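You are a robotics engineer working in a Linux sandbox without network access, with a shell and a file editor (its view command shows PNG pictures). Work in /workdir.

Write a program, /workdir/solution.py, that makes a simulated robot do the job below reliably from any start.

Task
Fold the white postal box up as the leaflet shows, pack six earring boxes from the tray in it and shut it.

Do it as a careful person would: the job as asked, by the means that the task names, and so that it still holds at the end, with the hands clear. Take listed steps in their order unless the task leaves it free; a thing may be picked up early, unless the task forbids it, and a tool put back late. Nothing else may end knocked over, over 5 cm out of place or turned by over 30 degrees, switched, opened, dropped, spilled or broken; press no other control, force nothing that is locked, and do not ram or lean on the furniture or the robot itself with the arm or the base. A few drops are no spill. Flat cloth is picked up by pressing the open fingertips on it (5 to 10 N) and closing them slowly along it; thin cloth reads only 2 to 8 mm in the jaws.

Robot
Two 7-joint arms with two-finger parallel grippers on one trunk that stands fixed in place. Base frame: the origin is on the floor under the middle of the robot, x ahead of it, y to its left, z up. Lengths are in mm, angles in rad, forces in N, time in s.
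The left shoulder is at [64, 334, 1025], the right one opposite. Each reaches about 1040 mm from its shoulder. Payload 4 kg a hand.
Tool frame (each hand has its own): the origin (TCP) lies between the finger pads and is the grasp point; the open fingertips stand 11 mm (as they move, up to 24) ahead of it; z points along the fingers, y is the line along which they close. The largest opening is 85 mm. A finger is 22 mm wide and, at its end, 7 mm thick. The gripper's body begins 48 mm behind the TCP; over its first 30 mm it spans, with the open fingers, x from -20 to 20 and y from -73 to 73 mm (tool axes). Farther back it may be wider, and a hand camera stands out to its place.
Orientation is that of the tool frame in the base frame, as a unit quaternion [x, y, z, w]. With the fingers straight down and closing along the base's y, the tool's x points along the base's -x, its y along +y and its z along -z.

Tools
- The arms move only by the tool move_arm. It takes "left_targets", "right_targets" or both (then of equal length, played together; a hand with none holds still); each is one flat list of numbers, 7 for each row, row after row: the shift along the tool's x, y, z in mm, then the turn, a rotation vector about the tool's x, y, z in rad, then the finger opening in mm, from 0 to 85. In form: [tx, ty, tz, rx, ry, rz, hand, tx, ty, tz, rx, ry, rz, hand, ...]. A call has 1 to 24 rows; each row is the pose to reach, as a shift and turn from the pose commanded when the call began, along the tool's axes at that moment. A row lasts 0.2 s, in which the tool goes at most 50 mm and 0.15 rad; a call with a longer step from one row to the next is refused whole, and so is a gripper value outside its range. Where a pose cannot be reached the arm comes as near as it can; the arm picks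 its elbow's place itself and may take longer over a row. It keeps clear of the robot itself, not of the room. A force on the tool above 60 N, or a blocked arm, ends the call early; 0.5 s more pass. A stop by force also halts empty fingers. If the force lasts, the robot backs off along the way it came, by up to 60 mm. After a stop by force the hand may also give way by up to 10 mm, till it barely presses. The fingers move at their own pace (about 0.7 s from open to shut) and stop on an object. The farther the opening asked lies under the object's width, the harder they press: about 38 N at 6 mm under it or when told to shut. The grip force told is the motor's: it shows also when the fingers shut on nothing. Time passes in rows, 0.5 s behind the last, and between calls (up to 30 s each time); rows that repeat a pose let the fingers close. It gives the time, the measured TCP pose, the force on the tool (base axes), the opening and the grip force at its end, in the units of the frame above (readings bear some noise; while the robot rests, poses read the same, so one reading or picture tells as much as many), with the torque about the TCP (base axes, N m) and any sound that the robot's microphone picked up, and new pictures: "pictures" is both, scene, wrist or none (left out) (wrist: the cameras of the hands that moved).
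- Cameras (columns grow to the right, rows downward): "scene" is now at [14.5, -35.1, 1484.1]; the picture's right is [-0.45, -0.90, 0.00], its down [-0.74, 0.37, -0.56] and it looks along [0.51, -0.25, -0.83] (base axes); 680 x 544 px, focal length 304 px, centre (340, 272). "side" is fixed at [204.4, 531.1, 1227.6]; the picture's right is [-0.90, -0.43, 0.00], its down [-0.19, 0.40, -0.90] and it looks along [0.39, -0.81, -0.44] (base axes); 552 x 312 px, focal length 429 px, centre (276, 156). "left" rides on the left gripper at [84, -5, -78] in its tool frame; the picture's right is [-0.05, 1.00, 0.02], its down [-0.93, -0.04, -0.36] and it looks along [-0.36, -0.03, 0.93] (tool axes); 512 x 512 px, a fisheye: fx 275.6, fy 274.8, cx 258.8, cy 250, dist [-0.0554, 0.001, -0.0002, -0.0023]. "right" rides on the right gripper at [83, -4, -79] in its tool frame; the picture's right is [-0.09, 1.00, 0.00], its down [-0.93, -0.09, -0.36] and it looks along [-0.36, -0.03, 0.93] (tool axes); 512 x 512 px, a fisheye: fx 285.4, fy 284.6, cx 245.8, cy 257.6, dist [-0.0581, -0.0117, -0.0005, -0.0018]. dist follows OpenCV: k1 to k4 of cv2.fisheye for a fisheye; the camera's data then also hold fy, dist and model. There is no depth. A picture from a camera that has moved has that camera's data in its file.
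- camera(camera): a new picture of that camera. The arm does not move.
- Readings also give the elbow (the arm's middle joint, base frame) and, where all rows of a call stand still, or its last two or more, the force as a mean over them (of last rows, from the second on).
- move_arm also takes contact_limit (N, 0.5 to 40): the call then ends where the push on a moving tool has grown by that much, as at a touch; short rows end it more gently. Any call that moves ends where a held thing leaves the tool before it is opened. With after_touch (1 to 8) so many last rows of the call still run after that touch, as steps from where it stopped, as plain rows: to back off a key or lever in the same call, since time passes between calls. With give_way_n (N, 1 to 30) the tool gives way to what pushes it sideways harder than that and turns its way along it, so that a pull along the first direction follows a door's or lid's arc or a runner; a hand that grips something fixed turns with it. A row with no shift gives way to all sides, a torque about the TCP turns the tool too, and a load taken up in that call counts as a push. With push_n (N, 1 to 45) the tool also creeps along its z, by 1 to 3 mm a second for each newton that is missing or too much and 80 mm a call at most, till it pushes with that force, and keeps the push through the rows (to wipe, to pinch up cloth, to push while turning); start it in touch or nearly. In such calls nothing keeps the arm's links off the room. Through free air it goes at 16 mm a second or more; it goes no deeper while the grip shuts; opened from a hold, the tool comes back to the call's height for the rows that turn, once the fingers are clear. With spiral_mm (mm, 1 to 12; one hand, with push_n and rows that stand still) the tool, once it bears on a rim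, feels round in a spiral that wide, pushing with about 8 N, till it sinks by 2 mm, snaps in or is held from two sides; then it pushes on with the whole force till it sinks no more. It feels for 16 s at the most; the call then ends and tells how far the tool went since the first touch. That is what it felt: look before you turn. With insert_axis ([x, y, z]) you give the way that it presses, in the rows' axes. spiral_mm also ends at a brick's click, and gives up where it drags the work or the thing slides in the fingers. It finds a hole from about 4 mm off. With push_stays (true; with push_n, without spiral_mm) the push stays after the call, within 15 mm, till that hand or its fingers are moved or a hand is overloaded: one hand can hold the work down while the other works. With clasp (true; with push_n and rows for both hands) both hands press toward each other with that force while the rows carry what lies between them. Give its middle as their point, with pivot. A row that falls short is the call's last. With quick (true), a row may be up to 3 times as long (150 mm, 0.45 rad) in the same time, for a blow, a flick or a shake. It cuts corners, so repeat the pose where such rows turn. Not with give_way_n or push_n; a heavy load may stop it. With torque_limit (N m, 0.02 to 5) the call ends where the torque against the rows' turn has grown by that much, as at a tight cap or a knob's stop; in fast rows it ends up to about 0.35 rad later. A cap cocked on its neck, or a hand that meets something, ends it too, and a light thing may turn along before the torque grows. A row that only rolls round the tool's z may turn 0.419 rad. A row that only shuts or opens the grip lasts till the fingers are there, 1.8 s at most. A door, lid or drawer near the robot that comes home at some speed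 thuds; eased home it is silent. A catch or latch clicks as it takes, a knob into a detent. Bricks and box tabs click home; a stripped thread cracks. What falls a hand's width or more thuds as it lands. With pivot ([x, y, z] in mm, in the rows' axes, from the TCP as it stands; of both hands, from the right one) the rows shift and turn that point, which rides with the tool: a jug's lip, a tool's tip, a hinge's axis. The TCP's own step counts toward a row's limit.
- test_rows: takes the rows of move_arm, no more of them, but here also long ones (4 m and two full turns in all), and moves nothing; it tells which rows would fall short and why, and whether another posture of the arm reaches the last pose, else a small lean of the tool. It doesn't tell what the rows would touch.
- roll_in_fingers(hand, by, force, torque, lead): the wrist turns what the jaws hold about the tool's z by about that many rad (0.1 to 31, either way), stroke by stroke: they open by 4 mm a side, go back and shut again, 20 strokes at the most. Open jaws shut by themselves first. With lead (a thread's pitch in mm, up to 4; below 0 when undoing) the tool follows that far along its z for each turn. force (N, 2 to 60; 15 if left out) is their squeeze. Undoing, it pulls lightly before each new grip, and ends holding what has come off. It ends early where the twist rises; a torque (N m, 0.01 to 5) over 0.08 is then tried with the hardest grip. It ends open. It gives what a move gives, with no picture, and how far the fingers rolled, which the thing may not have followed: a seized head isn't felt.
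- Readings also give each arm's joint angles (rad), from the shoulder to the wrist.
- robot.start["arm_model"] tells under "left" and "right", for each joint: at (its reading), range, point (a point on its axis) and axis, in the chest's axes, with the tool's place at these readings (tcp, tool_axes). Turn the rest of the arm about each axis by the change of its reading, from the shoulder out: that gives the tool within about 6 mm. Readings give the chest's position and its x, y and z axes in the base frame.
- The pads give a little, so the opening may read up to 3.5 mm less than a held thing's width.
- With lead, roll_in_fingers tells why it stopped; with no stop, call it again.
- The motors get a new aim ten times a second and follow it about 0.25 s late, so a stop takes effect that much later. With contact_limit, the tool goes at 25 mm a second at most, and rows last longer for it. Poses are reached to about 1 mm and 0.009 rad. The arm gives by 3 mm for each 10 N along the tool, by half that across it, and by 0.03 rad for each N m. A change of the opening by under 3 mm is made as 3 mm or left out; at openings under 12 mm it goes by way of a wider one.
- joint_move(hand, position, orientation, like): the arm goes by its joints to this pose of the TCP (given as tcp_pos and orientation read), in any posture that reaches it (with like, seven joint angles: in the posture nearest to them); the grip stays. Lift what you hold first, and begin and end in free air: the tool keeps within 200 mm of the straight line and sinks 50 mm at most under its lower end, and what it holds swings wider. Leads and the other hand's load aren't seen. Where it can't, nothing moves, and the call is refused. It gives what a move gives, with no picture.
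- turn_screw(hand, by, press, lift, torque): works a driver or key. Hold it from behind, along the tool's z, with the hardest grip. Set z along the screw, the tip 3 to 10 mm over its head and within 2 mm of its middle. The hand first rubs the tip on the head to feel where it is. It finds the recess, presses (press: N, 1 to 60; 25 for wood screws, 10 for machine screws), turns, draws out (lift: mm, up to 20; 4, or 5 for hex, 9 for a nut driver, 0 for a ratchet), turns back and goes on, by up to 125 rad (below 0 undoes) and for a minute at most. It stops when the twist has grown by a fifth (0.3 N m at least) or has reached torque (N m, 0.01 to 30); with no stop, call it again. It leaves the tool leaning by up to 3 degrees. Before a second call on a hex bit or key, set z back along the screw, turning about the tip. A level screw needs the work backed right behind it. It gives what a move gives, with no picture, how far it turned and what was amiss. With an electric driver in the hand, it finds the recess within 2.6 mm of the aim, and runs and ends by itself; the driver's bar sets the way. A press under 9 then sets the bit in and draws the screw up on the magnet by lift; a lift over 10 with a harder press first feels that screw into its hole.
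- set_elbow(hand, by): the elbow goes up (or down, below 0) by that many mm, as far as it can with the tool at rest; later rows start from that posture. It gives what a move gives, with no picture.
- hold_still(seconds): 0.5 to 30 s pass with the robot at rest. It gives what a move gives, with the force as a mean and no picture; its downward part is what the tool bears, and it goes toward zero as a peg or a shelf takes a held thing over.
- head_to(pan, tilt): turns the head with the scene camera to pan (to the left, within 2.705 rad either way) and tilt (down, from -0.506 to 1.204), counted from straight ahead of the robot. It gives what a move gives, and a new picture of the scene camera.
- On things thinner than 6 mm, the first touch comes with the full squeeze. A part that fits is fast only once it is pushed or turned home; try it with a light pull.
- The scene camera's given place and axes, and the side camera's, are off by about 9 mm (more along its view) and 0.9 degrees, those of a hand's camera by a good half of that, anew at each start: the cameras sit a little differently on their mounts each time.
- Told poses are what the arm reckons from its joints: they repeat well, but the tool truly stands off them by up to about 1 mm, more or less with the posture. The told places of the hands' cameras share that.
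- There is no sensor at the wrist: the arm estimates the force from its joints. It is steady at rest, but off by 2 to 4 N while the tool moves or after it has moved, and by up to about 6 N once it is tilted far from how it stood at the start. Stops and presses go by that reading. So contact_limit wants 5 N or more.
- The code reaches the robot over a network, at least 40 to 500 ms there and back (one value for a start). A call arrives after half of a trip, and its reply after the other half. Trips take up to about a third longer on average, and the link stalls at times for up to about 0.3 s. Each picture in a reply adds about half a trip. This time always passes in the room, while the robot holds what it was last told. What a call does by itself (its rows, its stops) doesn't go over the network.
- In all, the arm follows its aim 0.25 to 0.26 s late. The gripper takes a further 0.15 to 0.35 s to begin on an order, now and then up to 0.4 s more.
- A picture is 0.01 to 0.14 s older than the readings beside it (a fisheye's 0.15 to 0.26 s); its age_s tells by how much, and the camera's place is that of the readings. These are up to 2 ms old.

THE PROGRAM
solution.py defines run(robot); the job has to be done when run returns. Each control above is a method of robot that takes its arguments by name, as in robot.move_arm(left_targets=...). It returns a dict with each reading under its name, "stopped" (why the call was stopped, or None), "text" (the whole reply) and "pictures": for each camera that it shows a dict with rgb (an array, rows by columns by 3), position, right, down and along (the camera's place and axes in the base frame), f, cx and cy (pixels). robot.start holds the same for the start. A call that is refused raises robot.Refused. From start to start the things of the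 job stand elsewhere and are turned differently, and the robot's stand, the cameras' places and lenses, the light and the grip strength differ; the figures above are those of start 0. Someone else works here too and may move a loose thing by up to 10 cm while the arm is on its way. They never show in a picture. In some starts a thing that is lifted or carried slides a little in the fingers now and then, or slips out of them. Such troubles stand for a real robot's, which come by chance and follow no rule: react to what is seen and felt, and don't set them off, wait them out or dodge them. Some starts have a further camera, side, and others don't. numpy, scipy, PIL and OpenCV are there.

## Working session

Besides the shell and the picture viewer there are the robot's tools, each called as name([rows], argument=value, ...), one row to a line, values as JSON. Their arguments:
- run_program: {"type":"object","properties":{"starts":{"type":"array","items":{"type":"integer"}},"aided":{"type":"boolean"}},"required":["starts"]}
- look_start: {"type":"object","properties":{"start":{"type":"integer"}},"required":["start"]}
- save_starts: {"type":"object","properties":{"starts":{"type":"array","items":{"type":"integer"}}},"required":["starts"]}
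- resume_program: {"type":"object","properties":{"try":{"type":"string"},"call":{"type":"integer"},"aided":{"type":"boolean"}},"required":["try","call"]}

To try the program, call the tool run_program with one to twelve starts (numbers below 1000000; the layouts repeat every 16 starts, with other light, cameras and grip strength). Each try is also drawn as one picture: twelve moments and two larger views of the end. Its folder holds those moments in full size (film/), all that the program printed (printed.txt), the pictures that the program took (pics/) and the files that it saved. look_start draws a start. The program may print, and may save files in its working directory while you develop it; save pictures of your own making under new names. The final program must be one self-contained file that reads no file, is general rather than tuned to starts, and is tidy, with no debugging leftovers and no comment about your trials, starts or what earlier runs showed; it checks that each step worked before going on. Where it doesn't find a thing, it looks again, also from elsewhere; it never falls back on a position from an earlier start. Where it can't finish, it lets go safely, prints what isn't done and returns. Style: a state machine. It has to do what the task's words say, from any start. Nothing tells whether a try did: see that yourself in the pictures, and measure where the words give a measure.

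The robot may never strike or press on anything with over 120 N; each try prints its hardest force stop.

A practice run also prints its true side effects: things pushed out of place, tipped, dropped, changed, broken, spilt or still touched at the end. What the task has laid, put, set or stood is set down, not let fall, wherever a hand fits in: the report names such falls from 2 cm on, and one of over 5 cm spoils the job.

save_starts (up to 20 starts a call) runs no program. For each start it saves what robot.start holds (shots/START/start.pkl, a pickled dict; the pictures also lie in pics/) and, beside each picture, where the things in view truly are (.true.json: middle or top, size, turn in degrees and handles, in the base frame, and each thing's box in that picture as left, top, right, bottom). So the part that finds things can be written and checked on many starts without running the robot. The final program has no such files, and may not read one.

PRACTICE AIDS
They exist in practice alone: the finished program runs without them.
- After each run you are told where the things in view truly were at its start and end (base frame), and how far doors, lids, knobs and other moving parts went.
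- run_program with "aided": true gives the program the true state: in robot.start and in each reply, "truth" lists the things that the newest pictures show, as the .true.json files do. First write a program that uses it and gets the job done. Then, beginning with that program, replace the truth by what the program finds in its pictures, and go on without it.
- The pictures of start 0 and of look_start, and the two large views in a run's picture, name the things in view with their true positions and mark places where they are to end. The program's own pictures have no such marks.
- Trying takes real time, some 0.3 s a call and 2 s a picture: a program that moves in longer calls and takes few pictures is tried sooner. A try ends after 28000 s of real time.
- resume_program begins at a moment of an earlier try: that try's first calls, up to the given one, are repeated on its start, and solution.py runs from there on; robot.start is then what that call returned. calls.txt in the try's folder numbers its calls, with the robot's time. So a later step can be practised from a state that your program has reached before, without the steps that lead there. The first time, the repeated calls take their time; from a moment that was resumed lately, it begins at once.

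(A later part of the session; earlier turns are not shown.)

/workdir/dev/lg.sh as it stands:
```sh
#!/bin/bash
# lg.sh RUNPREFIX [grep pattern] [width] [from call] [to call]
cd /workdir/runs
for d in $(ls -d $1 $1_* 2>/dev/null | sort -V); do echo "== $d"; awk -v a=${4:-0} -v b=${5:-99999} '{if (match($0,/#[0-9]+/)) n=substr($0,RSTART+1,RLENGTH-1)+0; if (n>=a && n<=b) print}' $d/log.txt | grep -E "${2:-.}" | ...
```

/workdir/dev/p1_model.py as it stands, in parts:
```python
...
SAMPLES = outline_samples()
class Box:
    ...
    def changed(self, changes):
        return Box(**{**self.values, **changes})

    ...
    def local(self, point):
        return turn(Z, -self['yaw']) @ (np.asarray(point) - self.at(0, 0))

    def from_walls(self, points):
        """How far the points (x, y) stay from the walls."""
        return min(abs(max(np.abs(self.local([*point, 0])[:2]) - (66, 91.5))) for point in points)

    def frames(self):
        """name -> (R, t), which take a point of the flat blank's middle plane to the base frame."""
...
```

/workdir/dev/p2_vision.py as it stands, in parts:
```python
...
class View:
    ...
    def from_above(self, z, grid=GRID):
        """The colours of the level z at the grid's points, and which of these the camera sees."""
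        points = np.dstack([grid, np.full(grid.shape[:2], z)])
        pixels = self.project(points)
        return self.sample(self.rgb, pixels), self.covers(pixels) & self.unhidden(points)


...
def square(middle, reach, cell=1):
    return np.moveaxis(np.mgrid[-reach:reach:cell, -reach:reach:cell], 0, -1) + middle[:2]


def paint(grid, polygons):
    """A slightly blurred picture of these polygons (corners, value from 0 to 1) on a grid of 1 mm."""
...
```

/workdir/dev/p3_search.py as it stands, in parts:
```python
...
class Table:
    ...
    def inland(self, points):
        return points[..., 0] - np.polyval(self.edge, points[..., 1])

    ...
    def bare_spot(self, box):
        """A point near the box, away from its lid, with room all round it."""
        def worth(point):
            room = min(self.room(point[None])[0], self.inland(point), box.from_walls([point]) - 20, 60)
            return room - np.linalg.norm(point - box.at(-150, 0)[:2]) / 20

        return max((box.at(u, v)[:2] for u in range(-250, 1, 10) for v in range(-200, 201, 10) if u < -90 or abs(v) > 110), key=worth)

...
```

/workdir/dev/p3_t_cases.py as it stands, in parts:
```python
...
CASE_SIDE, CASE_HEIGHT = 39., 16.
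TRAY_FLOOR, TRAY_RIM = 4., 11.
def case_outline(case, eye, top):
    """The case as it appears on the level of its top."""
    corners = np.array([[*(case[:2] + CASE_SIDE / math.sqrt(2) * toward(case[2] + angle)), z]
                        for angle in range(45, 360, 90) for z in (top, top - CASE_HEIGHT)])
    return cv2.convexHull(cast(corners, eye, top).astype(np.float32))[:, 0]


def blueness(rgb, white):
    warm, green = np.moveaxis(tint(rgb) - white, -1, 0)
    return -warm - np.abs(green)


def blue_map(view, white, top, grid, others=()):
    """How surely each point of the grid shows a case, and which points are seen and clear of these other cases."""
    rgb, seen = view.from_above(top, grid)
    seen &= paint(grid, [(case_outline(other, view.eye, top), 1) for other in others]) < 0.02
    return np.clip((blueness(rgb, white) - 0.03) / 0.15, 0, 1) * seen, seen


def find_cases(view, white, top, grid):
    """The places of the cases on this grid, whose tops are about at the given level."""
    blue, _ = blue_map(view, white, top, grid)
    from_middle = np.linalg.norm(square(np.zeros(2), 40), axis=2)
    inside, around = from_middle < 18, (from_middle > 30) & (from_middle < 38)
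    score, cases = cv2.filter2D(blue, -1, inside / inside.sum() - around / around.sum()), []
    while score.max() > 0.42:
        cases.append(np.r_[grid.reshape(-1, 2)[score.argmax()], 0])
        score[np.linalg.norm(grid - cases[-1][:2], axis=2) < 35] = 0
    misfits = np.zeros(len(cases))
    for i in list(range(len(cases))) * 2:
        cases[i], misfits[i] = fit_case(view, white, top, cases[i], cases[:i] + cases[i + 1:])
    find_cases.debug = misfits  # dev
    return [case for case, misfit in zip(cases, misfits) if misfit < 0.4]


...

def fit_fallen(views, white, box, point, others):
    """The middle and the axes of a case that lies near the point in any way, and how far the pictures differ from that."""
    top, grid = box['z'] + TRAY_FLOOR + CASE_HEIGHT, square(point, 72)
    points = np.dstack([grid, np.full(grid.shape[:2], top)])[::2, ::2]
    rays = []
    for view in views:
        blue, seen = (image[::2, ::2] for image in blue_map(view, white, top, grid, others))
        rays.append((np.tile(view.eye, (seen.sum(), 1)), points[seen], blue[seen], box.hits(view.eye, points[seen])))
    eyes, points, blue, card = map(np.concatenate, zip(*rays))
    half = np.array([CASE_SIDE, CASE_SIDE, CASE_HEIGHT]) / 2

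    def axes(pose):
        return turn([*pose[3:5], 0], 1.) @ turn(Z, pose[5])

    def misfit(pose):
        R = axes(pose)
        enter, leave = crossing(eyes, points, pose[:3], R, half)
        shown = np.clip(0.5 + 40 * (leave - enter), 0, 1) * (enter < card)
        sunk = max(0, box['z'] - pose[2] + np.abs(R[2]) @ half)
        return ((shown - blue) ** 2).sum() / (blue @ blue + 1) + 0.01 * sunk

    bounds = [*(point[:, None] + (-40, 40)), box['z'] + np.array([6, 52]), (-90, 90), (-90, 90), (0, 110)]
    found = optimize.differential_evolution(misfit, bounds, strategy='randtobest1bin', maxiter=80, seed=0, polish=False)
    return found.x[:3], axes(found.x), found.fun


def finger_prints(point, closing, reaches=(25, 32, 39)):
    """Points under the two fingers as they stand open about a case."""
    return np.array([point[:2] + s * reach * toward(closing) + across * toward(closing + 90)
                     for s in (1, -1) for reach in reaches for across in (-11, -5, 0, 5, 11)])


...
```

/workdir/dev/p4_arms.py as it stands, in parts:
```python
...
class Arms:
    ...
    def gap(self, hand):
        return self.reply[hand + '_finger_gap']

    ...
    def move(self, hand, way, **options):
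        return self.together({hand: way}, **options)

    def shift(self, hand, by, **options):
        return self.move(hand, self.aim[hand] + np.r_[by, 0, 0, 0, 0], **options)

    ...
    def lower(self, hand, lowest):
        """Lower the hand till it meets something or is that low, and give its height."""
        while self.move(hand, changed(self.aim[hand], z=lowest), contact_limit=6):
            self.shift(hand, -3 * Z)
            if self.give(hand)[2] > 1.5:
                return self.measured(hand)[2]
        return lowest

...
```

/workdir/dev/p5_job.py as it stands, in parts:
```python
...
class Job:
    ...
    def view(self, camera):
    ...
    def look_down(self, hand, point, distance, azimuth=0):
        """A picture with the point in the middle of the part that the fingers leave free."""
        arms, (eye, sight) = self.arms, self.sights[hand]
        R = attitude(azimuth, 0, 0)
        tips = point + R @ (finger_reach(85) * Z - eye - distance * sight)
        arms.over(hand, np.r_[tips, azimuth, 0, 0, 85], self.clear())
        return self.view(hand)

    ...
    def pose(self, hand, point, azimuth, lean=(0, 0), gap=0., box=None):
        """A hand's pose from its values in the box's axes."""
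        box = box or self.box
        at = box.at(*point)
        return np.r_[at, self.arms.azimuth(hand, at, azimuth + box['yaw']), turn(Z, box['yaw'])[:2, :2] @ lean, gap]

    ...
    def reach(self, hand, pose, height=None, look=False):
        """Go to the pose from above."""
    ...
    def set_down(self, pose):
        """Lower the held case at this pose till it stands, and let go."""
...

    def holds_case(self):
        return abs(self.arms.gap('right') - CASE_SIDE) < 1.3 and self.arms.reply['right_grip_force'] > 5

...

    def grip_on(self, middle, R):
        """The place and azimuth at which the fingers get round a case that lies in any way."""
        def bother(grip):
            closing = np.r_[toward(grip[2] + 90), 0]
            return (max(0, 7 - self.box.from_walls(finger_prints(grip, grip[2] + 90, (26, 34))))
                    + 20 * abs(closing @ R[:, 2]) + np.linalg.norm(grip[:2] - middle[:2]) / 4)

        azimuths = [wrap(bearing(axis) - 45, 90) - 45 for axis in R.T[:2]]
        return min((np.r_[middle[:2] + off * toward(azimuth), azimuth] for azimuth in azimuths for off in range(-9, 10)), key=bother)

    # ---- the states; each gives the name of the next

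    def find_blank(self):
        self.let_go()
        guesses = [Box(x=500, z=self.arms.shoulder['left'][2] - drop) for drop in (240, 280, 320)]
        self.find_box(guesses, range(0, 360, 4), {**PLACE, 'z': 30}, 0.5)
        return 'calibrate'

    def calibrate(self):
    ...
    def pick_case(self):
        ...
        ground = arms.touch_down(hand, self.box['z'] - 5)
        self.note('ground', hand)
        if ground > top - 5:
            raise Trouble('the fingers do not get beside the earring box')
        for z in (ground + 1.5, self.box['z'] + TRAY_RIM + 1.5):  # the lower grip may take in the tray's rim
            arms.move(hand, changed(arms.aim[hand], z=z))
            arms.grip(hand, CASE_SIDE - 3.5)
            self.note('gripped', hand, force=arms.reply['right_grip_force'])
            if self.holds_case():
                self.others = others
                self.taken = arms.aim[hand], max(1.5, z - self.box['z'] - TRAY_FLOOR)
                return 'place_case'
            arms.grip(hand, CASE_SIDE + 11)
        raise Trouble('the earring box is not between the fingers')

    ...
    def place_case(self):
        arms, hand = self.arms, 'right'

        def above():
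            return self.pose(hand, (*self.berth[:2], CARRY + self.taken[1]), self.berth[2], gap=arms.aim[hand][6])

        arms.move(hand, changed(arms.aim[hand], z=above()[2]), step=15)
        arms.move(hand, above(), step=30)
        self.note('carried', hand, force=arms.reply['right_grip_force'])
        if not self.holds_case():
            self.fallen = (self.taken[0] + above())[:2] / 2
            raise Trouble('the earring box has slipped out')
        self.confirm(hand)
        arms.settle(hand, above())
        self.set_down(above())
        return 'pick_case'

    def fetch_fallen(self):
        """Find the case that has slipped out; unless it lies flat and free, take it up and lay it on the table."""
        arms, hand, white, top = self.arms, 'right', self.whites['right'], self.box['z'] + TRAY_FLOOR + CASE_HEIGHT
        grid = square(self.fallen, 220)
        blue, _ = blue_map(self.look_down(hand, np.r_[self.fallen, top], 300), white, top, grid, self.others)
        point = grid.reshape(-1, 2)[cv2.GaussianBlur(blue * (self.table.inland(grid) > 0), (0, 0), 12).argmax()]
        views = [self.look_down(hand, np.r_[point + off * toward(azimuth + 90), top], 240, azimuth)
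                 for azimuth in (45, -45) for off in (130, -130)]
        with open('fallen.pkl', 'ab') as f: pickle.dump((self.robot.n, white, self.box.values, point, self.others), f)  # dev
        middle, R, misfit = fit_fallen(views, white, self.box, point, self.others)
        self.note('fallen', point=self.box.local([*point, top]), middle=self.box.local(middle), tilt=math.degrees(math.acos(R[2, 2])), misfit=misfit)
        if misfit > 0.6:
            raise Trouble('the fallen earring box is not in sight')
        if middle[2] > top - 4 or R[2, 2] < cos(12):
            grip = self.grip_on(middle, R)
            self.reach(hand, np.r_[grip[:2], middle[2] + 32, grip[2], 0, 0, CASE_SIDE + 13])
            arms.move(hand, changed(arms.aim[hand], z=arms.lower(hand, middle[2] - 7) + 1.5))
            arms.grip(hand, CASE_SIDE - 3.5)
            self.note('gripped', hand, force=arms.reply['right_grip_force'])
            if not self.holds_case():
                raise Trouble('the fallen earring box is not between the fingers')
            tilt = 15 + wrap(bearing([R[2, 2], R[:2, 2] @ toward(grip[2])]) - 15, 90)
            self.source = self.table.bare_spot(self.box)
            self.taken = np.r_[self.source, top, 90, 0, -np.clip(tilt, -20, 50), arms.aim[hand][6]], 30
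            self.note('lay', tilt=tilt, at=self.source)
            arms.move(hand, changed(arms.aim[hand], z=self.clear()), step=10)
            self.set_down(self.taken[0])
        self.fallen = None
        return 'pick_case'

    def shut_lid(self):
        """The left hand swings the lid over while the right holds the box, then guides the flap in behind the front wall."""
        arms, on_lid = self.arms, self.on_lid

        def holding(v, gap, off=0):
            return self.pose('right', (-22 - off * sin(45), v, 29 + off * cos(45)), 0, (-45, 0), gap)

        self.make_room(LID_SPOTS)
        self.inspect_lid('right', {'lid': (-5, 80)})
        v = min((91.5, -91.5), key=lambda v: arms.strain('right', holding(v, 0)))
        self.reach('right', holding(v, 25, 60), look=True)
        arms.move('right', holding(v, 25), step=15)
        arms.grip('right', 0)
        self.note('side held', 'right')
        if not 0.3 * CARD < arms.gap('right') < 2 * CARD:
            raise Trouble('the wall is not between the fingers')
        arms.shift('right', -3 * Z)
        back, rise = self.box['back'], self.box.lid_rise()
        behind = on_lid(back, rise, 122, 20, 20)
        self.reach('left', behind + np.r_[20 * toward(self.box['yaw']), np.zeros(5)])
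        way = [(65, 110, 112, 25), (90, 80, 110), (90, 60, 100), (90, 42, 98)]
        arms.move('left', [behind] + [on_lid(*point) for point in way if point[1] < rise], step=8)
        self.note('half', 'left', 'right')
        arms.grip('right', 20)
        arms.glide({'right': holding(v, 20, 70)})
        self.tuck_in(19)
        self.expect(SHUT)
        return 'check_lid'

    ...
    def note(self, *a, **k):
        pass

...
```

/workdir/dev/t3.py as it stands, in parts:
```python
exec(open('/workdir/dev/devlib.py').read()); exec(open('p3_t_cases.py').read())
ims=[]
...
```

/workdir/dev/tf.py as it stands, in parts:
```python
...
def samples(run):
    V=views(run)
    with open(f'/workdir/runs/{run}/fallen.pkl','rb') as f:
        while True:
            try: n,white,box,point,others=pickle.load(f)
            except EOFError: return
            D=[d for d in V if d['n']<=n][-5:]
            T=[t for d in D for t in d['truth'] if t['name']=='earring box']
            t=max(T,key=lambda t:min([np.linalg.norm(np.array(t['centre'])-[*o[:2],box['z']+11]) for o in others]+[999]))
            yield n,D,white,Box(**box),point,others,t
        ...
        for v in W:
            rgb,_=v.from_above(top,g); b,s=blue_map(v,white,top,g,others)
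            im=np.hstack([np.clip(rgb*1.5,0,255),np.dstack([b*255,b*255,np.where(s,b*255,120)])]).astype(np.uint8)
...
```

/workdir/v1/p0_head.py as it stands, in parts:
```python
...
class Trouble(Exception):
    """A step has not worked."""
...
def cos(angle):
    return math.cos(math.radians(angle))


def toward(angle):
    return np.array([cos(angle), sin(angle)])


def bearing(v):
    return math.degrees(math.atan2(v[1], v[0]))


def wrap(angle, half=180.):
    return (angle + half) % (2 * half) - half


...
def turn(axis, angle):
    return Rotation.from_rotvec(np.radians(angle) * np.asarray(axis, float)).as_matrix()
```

```bash
cd /workdir/dev && ./lg.sh 083 'gripped' 150 600 770; cd /tmp; python3 /workdir/dev/tf.py 083_start216:549:603:815
```

```text
== 083_start216
#610 gripped force=30.9 | r [-5.6 21.5 19.7] e=[-0.1 0.8 -0.3] f=[-1.4 0.7 -2.2] g=41.3
#638 gripped force=30.6 | r [-3.9 21.1 20 ] e=[-0.5 0.2 -0.2] f=[-1.2 -0.2 -2.7] g=41.3
#665 gripped force=30.7 | r [-0.1 19.5 18.2] e=[0.4 2.3 1.4] f=[-1.5 0.6 1.3] g=41.3
#709 gripped force=20 | r [1.2 18.3 20 ] e=[-0 0.4 -0.1] f=[0.9 -0.4 -2.7] g=41.3
#737 gripped force=19.8 | r [1.3 16.8 19.7] e=[0.2 -0.6 -0.2] f=[-0.1 -1.2 -1.8] g=40.6
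#765 gripped force=20.2 | r [3 15.6 19.9] e=[0.1 0 -0.2] f=[1 -0.6 -2.2] g=40.2
083_start216 549 true [-252. -242.   13.] 0 pt err [-266.  174.] err [-262.9  176.7    7.8] tilt 77 yaw err -11 misfit 0.21 6s
083_start216 603 true [-252. -242.   13.] 0 pt err [-256.  245.] err [-263.8  245.3   10.2] tilt 24 yaw err 20 misfit 0.1 4s
083_start216 815 true [-252. -243.   13.] 0 pt err [-301.  204.] err [-294.7  208.5   13.5] tilt 64 yaw err -11 misfit 0.23 8s
```

View /tmp/m.png

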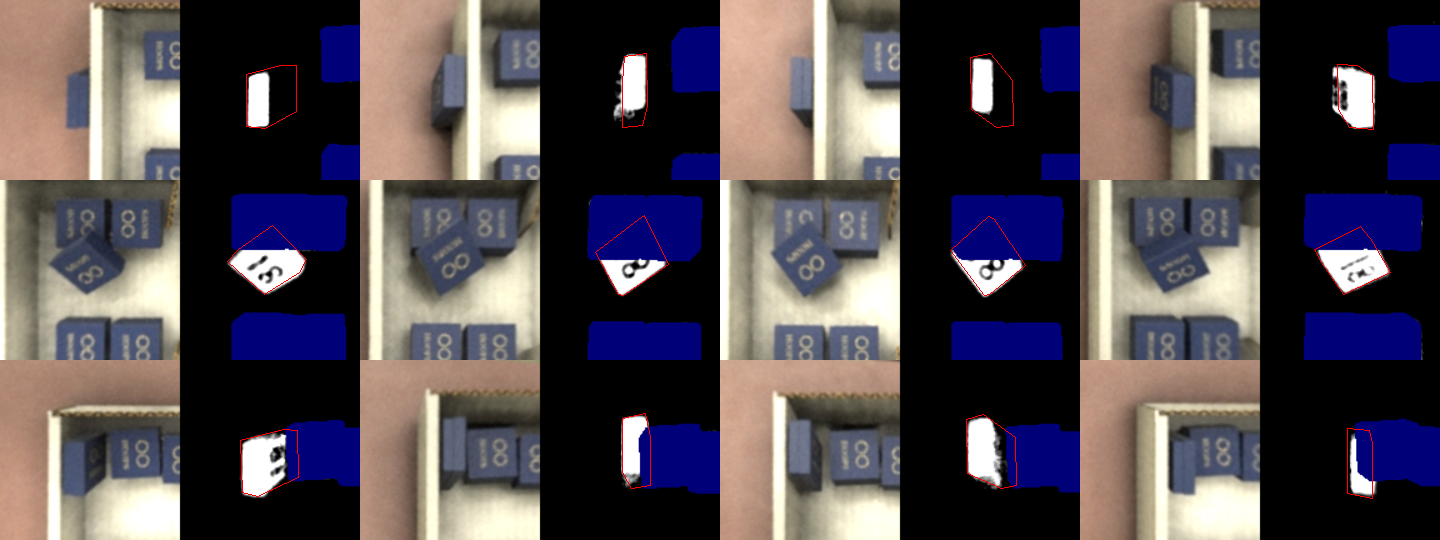

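```bash
cd /workdir/dev && python3 - <<'E'
def rep(f,a,b):
    s=open(f).read(); assert s.count(a)==1,(f,a,s.count(a)); open(f,'w').write(s.replace(a,b))
rep('tf.py',"t=max(T,key=lambda t:min([np.linalg.norm(np.array(t['centre'])-[*o[:2],box['z']+11]) for o in others]+[999]))",
 "t=max(T,key=lambda t:min([np.linalg.norm(np.array(t['centre'])-[*o[:2],box['z']+11]) for o in others]+[12])-np.linalg.norm(t['centre'][:2]-point)/100)")
rep('tf.py',"b,s=blue_map(v,white,top,g,others)","b,s=stray_map(v,white,top,g,others)")
rep('p3_t_cases.py','''def blue_map(view, white, top, grid, others=()):
    """How surely each point of the grid shows a case, and which points are seen and clear of these other cases."""
    rgb, seen = view.from_above(top, grid)
    seen &= paint(grid, [(case_outline(other, view.eye, top), 1) for other in others]) < 0.02
    return np.clip((blueness(rgb, white) - 0.03) / 0.15, 0, 1) * seen, seen


''','')
rep('p3_t_cases.py','''    blue, _ = blue_map(view, white, top, grid)
''','''    rgb, seen = view.from_above(top, grid)
    blue = np.clip((blueness(rgb, white) - 0.03) / 0.15, 0, 1) * seen
''')
rep('p3_t_cases.py','''def fit_fallen(''','''def stray_map(view, white, top, grid, others):
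    """How surely each point of the grid shows a case, and at which points neither shade nor the other cases leave doubt."""
    rgb, seen = view.from_above(top, grid)
    blue = ndimage.grey_closing(np.clip((blueness(rgb, white) - 0.03) / 0.15, 0, 1), 5)
    if blue.max() > 0.9:
        seen &= (blue > 0.9) | (rgb[..., 0] > np.median(rgb[blue > 0.9, 0]))
    seen &= paint(grid, [(case_outline(other, view.eye, top), 1) for other in others]) < 0.02
    return blue * seen, seen


def fit_fallen(''')
rep('p3_t_cases.py','for image in blue_map(','for image in stray_map(')
rep('p5_job.py','blue, _ = blue_map(','blue, _ = stray_map(')
rep('p5_job.py','''    def holds_case(self):
        return abs(self.arms.gap('right') - CASE_SIDE) < 1.3 and''','''    def holds_case(self, play=4):
        return abs(self.arms.gap('right') - CASE_SIDE) < play and''')
rep('p5_job.py','''            if self.holds_case():
                self.others''','''            if self.holds_case(1.3):
                self.others''')
rep('p5_job.py','''        if not self.holds_case():
            self.fallen''','''        if not self.holds_case(1.3):
            self.fallen''')
s=open('p5_job.py').read()
a=s.index("        if middle[2] > top - 4 or R[2, 2] < cos(12):"); b=s.index("    def shut_lid(self):")
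s=s[:a]+'''        if middle[2] < top - 4 and R[2, 2] > cos(12):
            self.fallen = None
            return 'pick_case'
        grip = self.grip_on(middle, R)
        self.reach(hand, np.r_[grip[:2], middle[2] + 32, grip[2], 0, 0, CASE_SIDE + 13])
        height = arms.lower(hand, max(middle[2] - 7, self.box['z'] + TRAY_RIM))
        arms.move(hand, changed(arms.aim[hand], z=height + 1.5))
        arms.grip(hand, CASE_SIDE - 3.5)
        self.note('gripped', hand, force=arms.reply['right_grip_force'])
        if not self.holds_case():
            raise Trouble('the fallen earring box is not between the fingers')
        tilt = 30 + wrap(bearing([R[2, 2], R[:2, 2] @ toward(grip[2])]) - 30, 90)
        self.source = self.fallen = self.table.bare_spot(self.box)
        self.taken = np.r_[self.source, top, 90, 0, -np.clip(tilt, -20, 50), arms.aim[hand][6]], 30
        self.note('lay', tilt=tilt, at=self.source)
        arms.shift(hand, 50 * Z, step=10)
        self.set_down(self.taken[0])
        return 'check_fallen'

'''+s[b:]
open('p5_job.py','w').write(s)
E
cd /tmp; python3 /workdir/dev/tf.py 083_start216:498:549:603:758:815
```

```text
083_start216 498 true [-20. -42.  28.] 0 pt err [-22.   6.] err [ 1.1  0.3 -0.1] tilt 3 yaw err 1 misfit 0.03 4s
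083_start216 549 true [-80.  21.  20.] 90 pt err [-3.  2.] err [-0.   1.7 -0.7] tilt 90 yaw err 1 misfit 0.07 9s
083_start216 603 true [-8. 21. 23.] 27 pt err [7. 1.] err [-0.8  1.2  0.6] tilt 25 yaw err 1 misfit 0.03 4s
083_start216 758 true [ 2. 15. 21.] 24 pt err [4. 1.] err [-0.4  0.5  0.4] tilt 23 yaw err -1 misfit 0.08 5s
083_start216 815 true [-50.  51.  23.] 90 pt err [-7.  2.] err [-2.8  7.9  6. ] tilt 59 yaw err 0 misfit 0.08 7s
```

```bash
cd /workdir/dev && python3 - <<'E'
def rep(f,a,b):
    s=open(f).read(); assert s.count(a)==1,(f,a,s.count(a)); open(f,'w').write(s.replace(a,b))
s=open('p5_job.py').read()
a=s.index("    def fetch_fallen(self):"); b=s.index("    def shut_lid(self):")
s=s[:a]+'''    def fetch_fallen(self):
        """Unless the case that has slipped out lies flat and free, take it up and lay it on the table."""
        askew = self.find_askew()
        if askew:
            self.lay_flat(*askew)
            if self.find_askew():
                raise Trouble('the fallen earring box does not lie flat')
        self.fallen = None
        return 'pick_case'

'''+s[b:]
a=s.index("    def grip_on(self"); b=s.index("    # ---- the states; each")
s=s[:a]+'''    def find_askew(self):
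        """Look at the fallen case from four sides; gives its middle and axes, or nothing if it lies flat and free."""
        white, top, grid = self.whites['right'], self.box['z'] + TRAY_FLOOR + CASE_HEIGHT, square(self.fallen, 220)
        blue, _ = stray_map(self.look_down('right', np.r_[self.fallen, top], 300), white, top, grid, self.others)
        point = grid.reshape(-1, 2)[cv2.GaussianBlur(blue * (self.table.inland(grid) > 0), (0, 0), 12).argmax()]
        views = [self.look_down('right', np.r_[point + off * toward(azimuth + 90), top], 240, azimuth)
                 for azimuth in (45, -45) for off in (130, -130)]
        with open('fallen.pkl', 'ab') as f: pickle.dump((self.robot.n, white, self.box.values, point, self.others), f)  # dev
        middle, R, misfit = fit_fallen(views, white, self.box, point, self.others)
        self.note('fallen', point=self.box.local([*point, top]), middle=self.box.local(middle), tilt=math.degrees(math.acos(R[2, 2])), misfit=misfit)
        if misfit > 0.6:
            raise Trouble('the fallen earring box is not in sight')
        return (middle, R) if middle[2] > top - 4 or R[2, 2] < cos(12) else None

    def lay_flat(self, middle, R):
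        """Take up a case that lies in any way, and lay it on a bare spot of the table."""
        arms, hand = self.arms, 'right'

        def bother(grip):
            walls = self.box.from_walls(finger_prints(grip, grip[2] + 90, (26, 34)))
            return max(0, 7 - walls) + 20 * abs(toward(grip[2] + 90) @ R[:2, 2]) + np.linalg.norm(grip[:2] - middle[:2]) / 4

        azimuths = [wrap(bearing(axis) - 45, 90) - 45 for axis in R.T[:2]]
        grip = min((np.r_[middle[:2] + off * toward(a), a] for a in azimuths for off in range(-9, 10)), key=bother)
        self.reach(hand, np.r_[grip[:2], middle[2] + 32, grip[2], 0, 0, CASE_SIDE + 13])
        height = arms.lower(hand, max(middle[2] - 7, self.box['z'] + TRAY_RIM))
        arms.move(hand, changed(arms.aim[hand], z=height + 1.5))
        arms.grip(hand, CASE_SIDE - 3.5)
        self.note('gripped', hand, force=arms.reply['right_grip_force'])
        if not self.holds_case():
            raise Trouble('the fallen earring box is not between the fingers')
        tilt = 30 + wrap(bearing([R[2, 2], R[:2, 2] @ toward(grip[2])]) - 30, 90)
        self.source = self.table.bare_spot(self.box)
        self.taken = np.r_[self.source, self.box['z'], 90, 0, -np.clip(tilt, -20, 50), arms.aim[hand][6]], 30
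        self.note('lay', tilt=tilt, at=self.source)
        arms.shift(hand, 50 * Z, step=10)
        if not self.holds_case():
            raise Trouble('the fallen earring box has slipped out again')
        self.set_down(self.taken[0])

'''+s[b:]
open('p5_job.py','w').write(s)
rep('p3_t_cases.py','''    half = np.array([CASE_SIDE, CASE_SIDE, CASE_HEIGHT]) / 2
''','''    half = np.array([CASE_SIDE, CASE_SIDE, CASE_HEIGHT]) / 2
    tops = np.reshape([[*other[:2], top] + turn(Z, other[2]) @ (u, v, -2) for other in others
                       for u in range(-18, 19, 9) for v in range(-18, 19, 9)], (-1, 3))
''')
rep('p3_t_cases.py','''        sunk = max(0, box['z'] - pose[2] + np.abs(R[2]) @ half)
''','''        sunk = max(box['z'] - pose[2] + np.abs(R[2]) @ half, (half - np.abs((tops - pose[:3]) @ R)).min(1).max(initial=0))
''')
E
cd /tmp; python3 /workdir/dev/tf.py 083_start216:498:549:603:758:815
```

```text
083_start216 498 true [-20. -42.  28.] 0 pt err [-22.   6.] err [1.1 0.3 0.1] tilt 4 yaw err 1 misfit 0.03 6s
083_start216 549 true [-80.  21.  20.] 90 pt err [-3.  2.] err [-0.   1.8 -0.7] tilt 90 yaw err 0 misfit 0.07 13s
083_start216 603 true [-8. 21. 23.] 27 pt err [7. 1.] err [-0.8  1.2  0.8] tilt 26 yaw err 1 misfit 0.03 5s
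083_start216 758 true [ 2. 15. 21.] 24 pt err [4. 1.] err [-0.6  0.5  0.8] tilt 22 yaw err -1 misfit 0.08 5s
083_start216 815 true [-50.  51.  23.] 90 pt err [-7.  2.] err [-4.9  4.5 12. ] tilt 33 yaw err 40 misfit 0.1 7s
```

View /tmp/m.png

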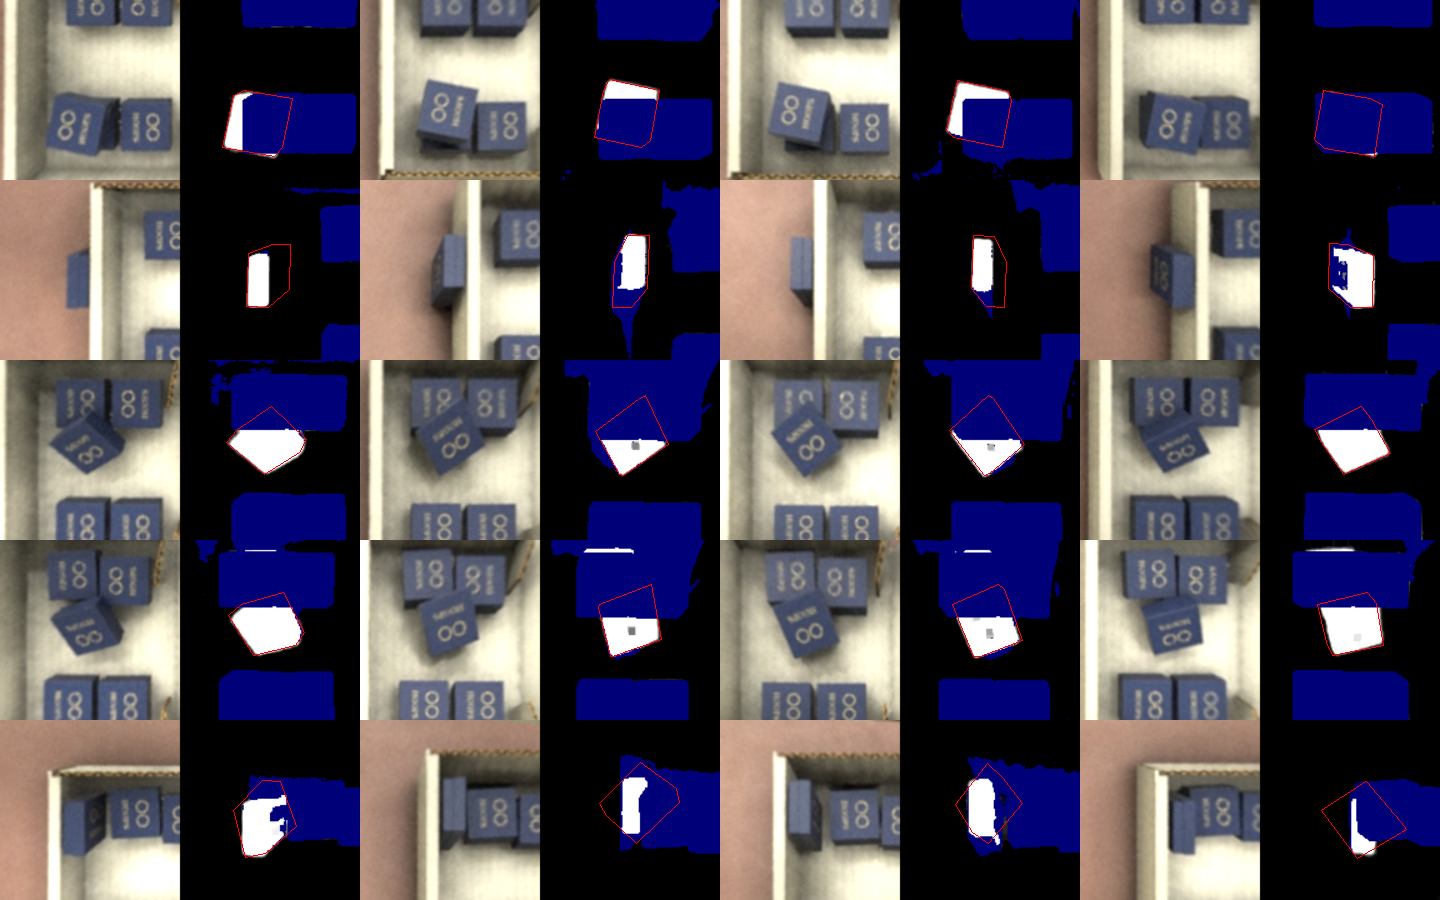

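```bash
cd /workdir/dev && python3 - <<'E'
def rep(f,a,b):
    s=open(f).read(); assert s.count(a)==1,(f,a,s.count(a)); open(f,'w').write(s.replace(a,b))
rep('p3_t_cases.py','''    tops = np.reshape([[*other[:2], top] + turn(Z, other[2]) @ (u, v, -2) for other in others
                       for u in range(-18, 19, 9) for v in range(-18, 19, 9)], (-1, 3))
''','''    solid = np.vstack([SAMPLES[name][0] @ R[:, :2].T + t for name, (R, t) in box.frames().items()]
                      + [[*other[:2], top] + turn(Z, other[2]) @ (u, v, -2)
                         for other in others for u in range(-18, 19, 9) for v in range(-18, 19, 9)])
''')
rep('p3_t_cases.py','(tops - pose','(solid - pose')
rep('p3_t_cases.py','> np.median(rgb[blue > 0.9, 0]))','> 0.7 * np.median(rgb[blue > 0.9, 0]))')
E
cd /tmp; python3 /workdir/dev/tf.py 083_start216:498:549:603:758:815
```

```text
083_start216 498 true [-20. -42.  28.] 0 pt err [-22.   6.] err [1.1 0.4 0. ] tilt 4 yaw err 1 misfit 0.04 6s
083_start216 549 true [-80.  21.  20.] 90 pt err [-3.  2.] err [0.5 3.8 0.2] tilt 80 yaw err 1 misfit 0.11 8s
083_start216 603 true [-8. 21. 23.] 27 pt err [7. 1.] err [-0.8  1.2  0.4] tilt 24 yaw err 1 misfit 0.03 6s
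083_start216 758 true [ 2. 15. 21.] 24 pt err [4. 1.] err [-0.7  0.6  0.3] tilt 21 yaw err -1 misfit 0.09 4s
083_start216 815 true [-50.  51.  23.] 90 pt err [-7.  2.] err [-0.5 -0.1  1.2] tilt 89 yaw err -2 misfit 0.12 9s
```

```bash
cd /workdir; ls; ls dev; wc -l dev/p*.py; cat dev/build.py; ls runs | tail -8
```

```text
dev
pics
runs
shots
solution.py
start0
v1
build.py
d_wrap.py
devlib.py
e1.py
e2.py
e3.py
e4.py
e5.py
e6.py
e7.py
ed.py
final_v1.txt
fl.sh
last.sh
lg.sh
lib0.py
lib1.py
lib2.py
mont.py
p0_head.py
p1_model.py
p2_vision.py
p3_search.py
p3_t_cases.py
p4_arms.py
p5_job.py
peek.py
pm.py
reach.txt
stat.py
sv.py
t1.py
t2.py
t3.py
t4.py
t5.py
t6.py
t7.py
t8.py
t9.py
ta.py
tc.py
tf.py
tp.py
tq.py
tr.py
vis0.py
   52 dev/p0_head.py
  146 dev/p1_model.py
  244 dev/p2_vision.py
  101 dev/p3_search.py
  105 dev/p3_t_cases.py
  201 dev/p4_arms.py
  875 dev/p5_job.py
   14 dev/peek.py
   18 dev/pm.py
 1756 total
#!/usr/bin/env python3
"""build.py [--stop STATE] [--resume RUN STATE [k]] [--final] [--nokeep]"""
import sys, re, os
os.chdir('/workdir/dev')
a=sys.argv[1:]
src=''.join(open(f).read() for f in sorted(os.listdir('.')) if re.match(r'p\d_.*\.py$',f))
if '--final' in a:
    src=re.sub(r"    def note\(self.*\n        pass\n\n","",src)
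    src=re.sub(r"(?m)^ *self\.note\(.*\n","",src)
    src=re.sub(r"(?m)^.*# dev$\n","",src)
else:
    stop=a[a.index('--stop')+1] if '--stop' in a else None
    res={}
    for i in [i for i,x in enumerate(a) if x=='--resume']:
        run,state=a[i+1],a[i+2]
        k=int(a[i+3]) if len(a)>i+3 and a[i+3].isdigit() else 0
        l=[l.split() for l in open(f'../runs/{run}/states.txt') if l.split()[1]==state][k]
        t=[int(re.search(r't=(\d+)',x)[1]) for x in open(f'../runs/{run}/log.txt') if x.startswith(f'#{l[0]} t=')][0]
        res[t]=(state,l[2],int(l[0])); print(run,'resume at call',l[0])
    src+=f'\nSTOP={stop!r}\nRESUME={res!r}\nMAXT={a[a.index("--maxt")+1] if "--maxt" in a else 99}\nPEEK={dict(x.split(":") for x in a[a.index("--peek")+1].split(",")) if "--peek" in a else {}}\nDROPS=[{a[a.index("--drops")+1] if "--drops" in a else ""}]\nKEEP={"--nokeep" not in a}\n'+open('d_wrap.py').read()
open('../solution.py','w').write(src)
compile(src,'solution.py','exec')
079_start328
079_start329
079_start330
079_start331
080_start317
081_start216
082_start216
083_start216
```

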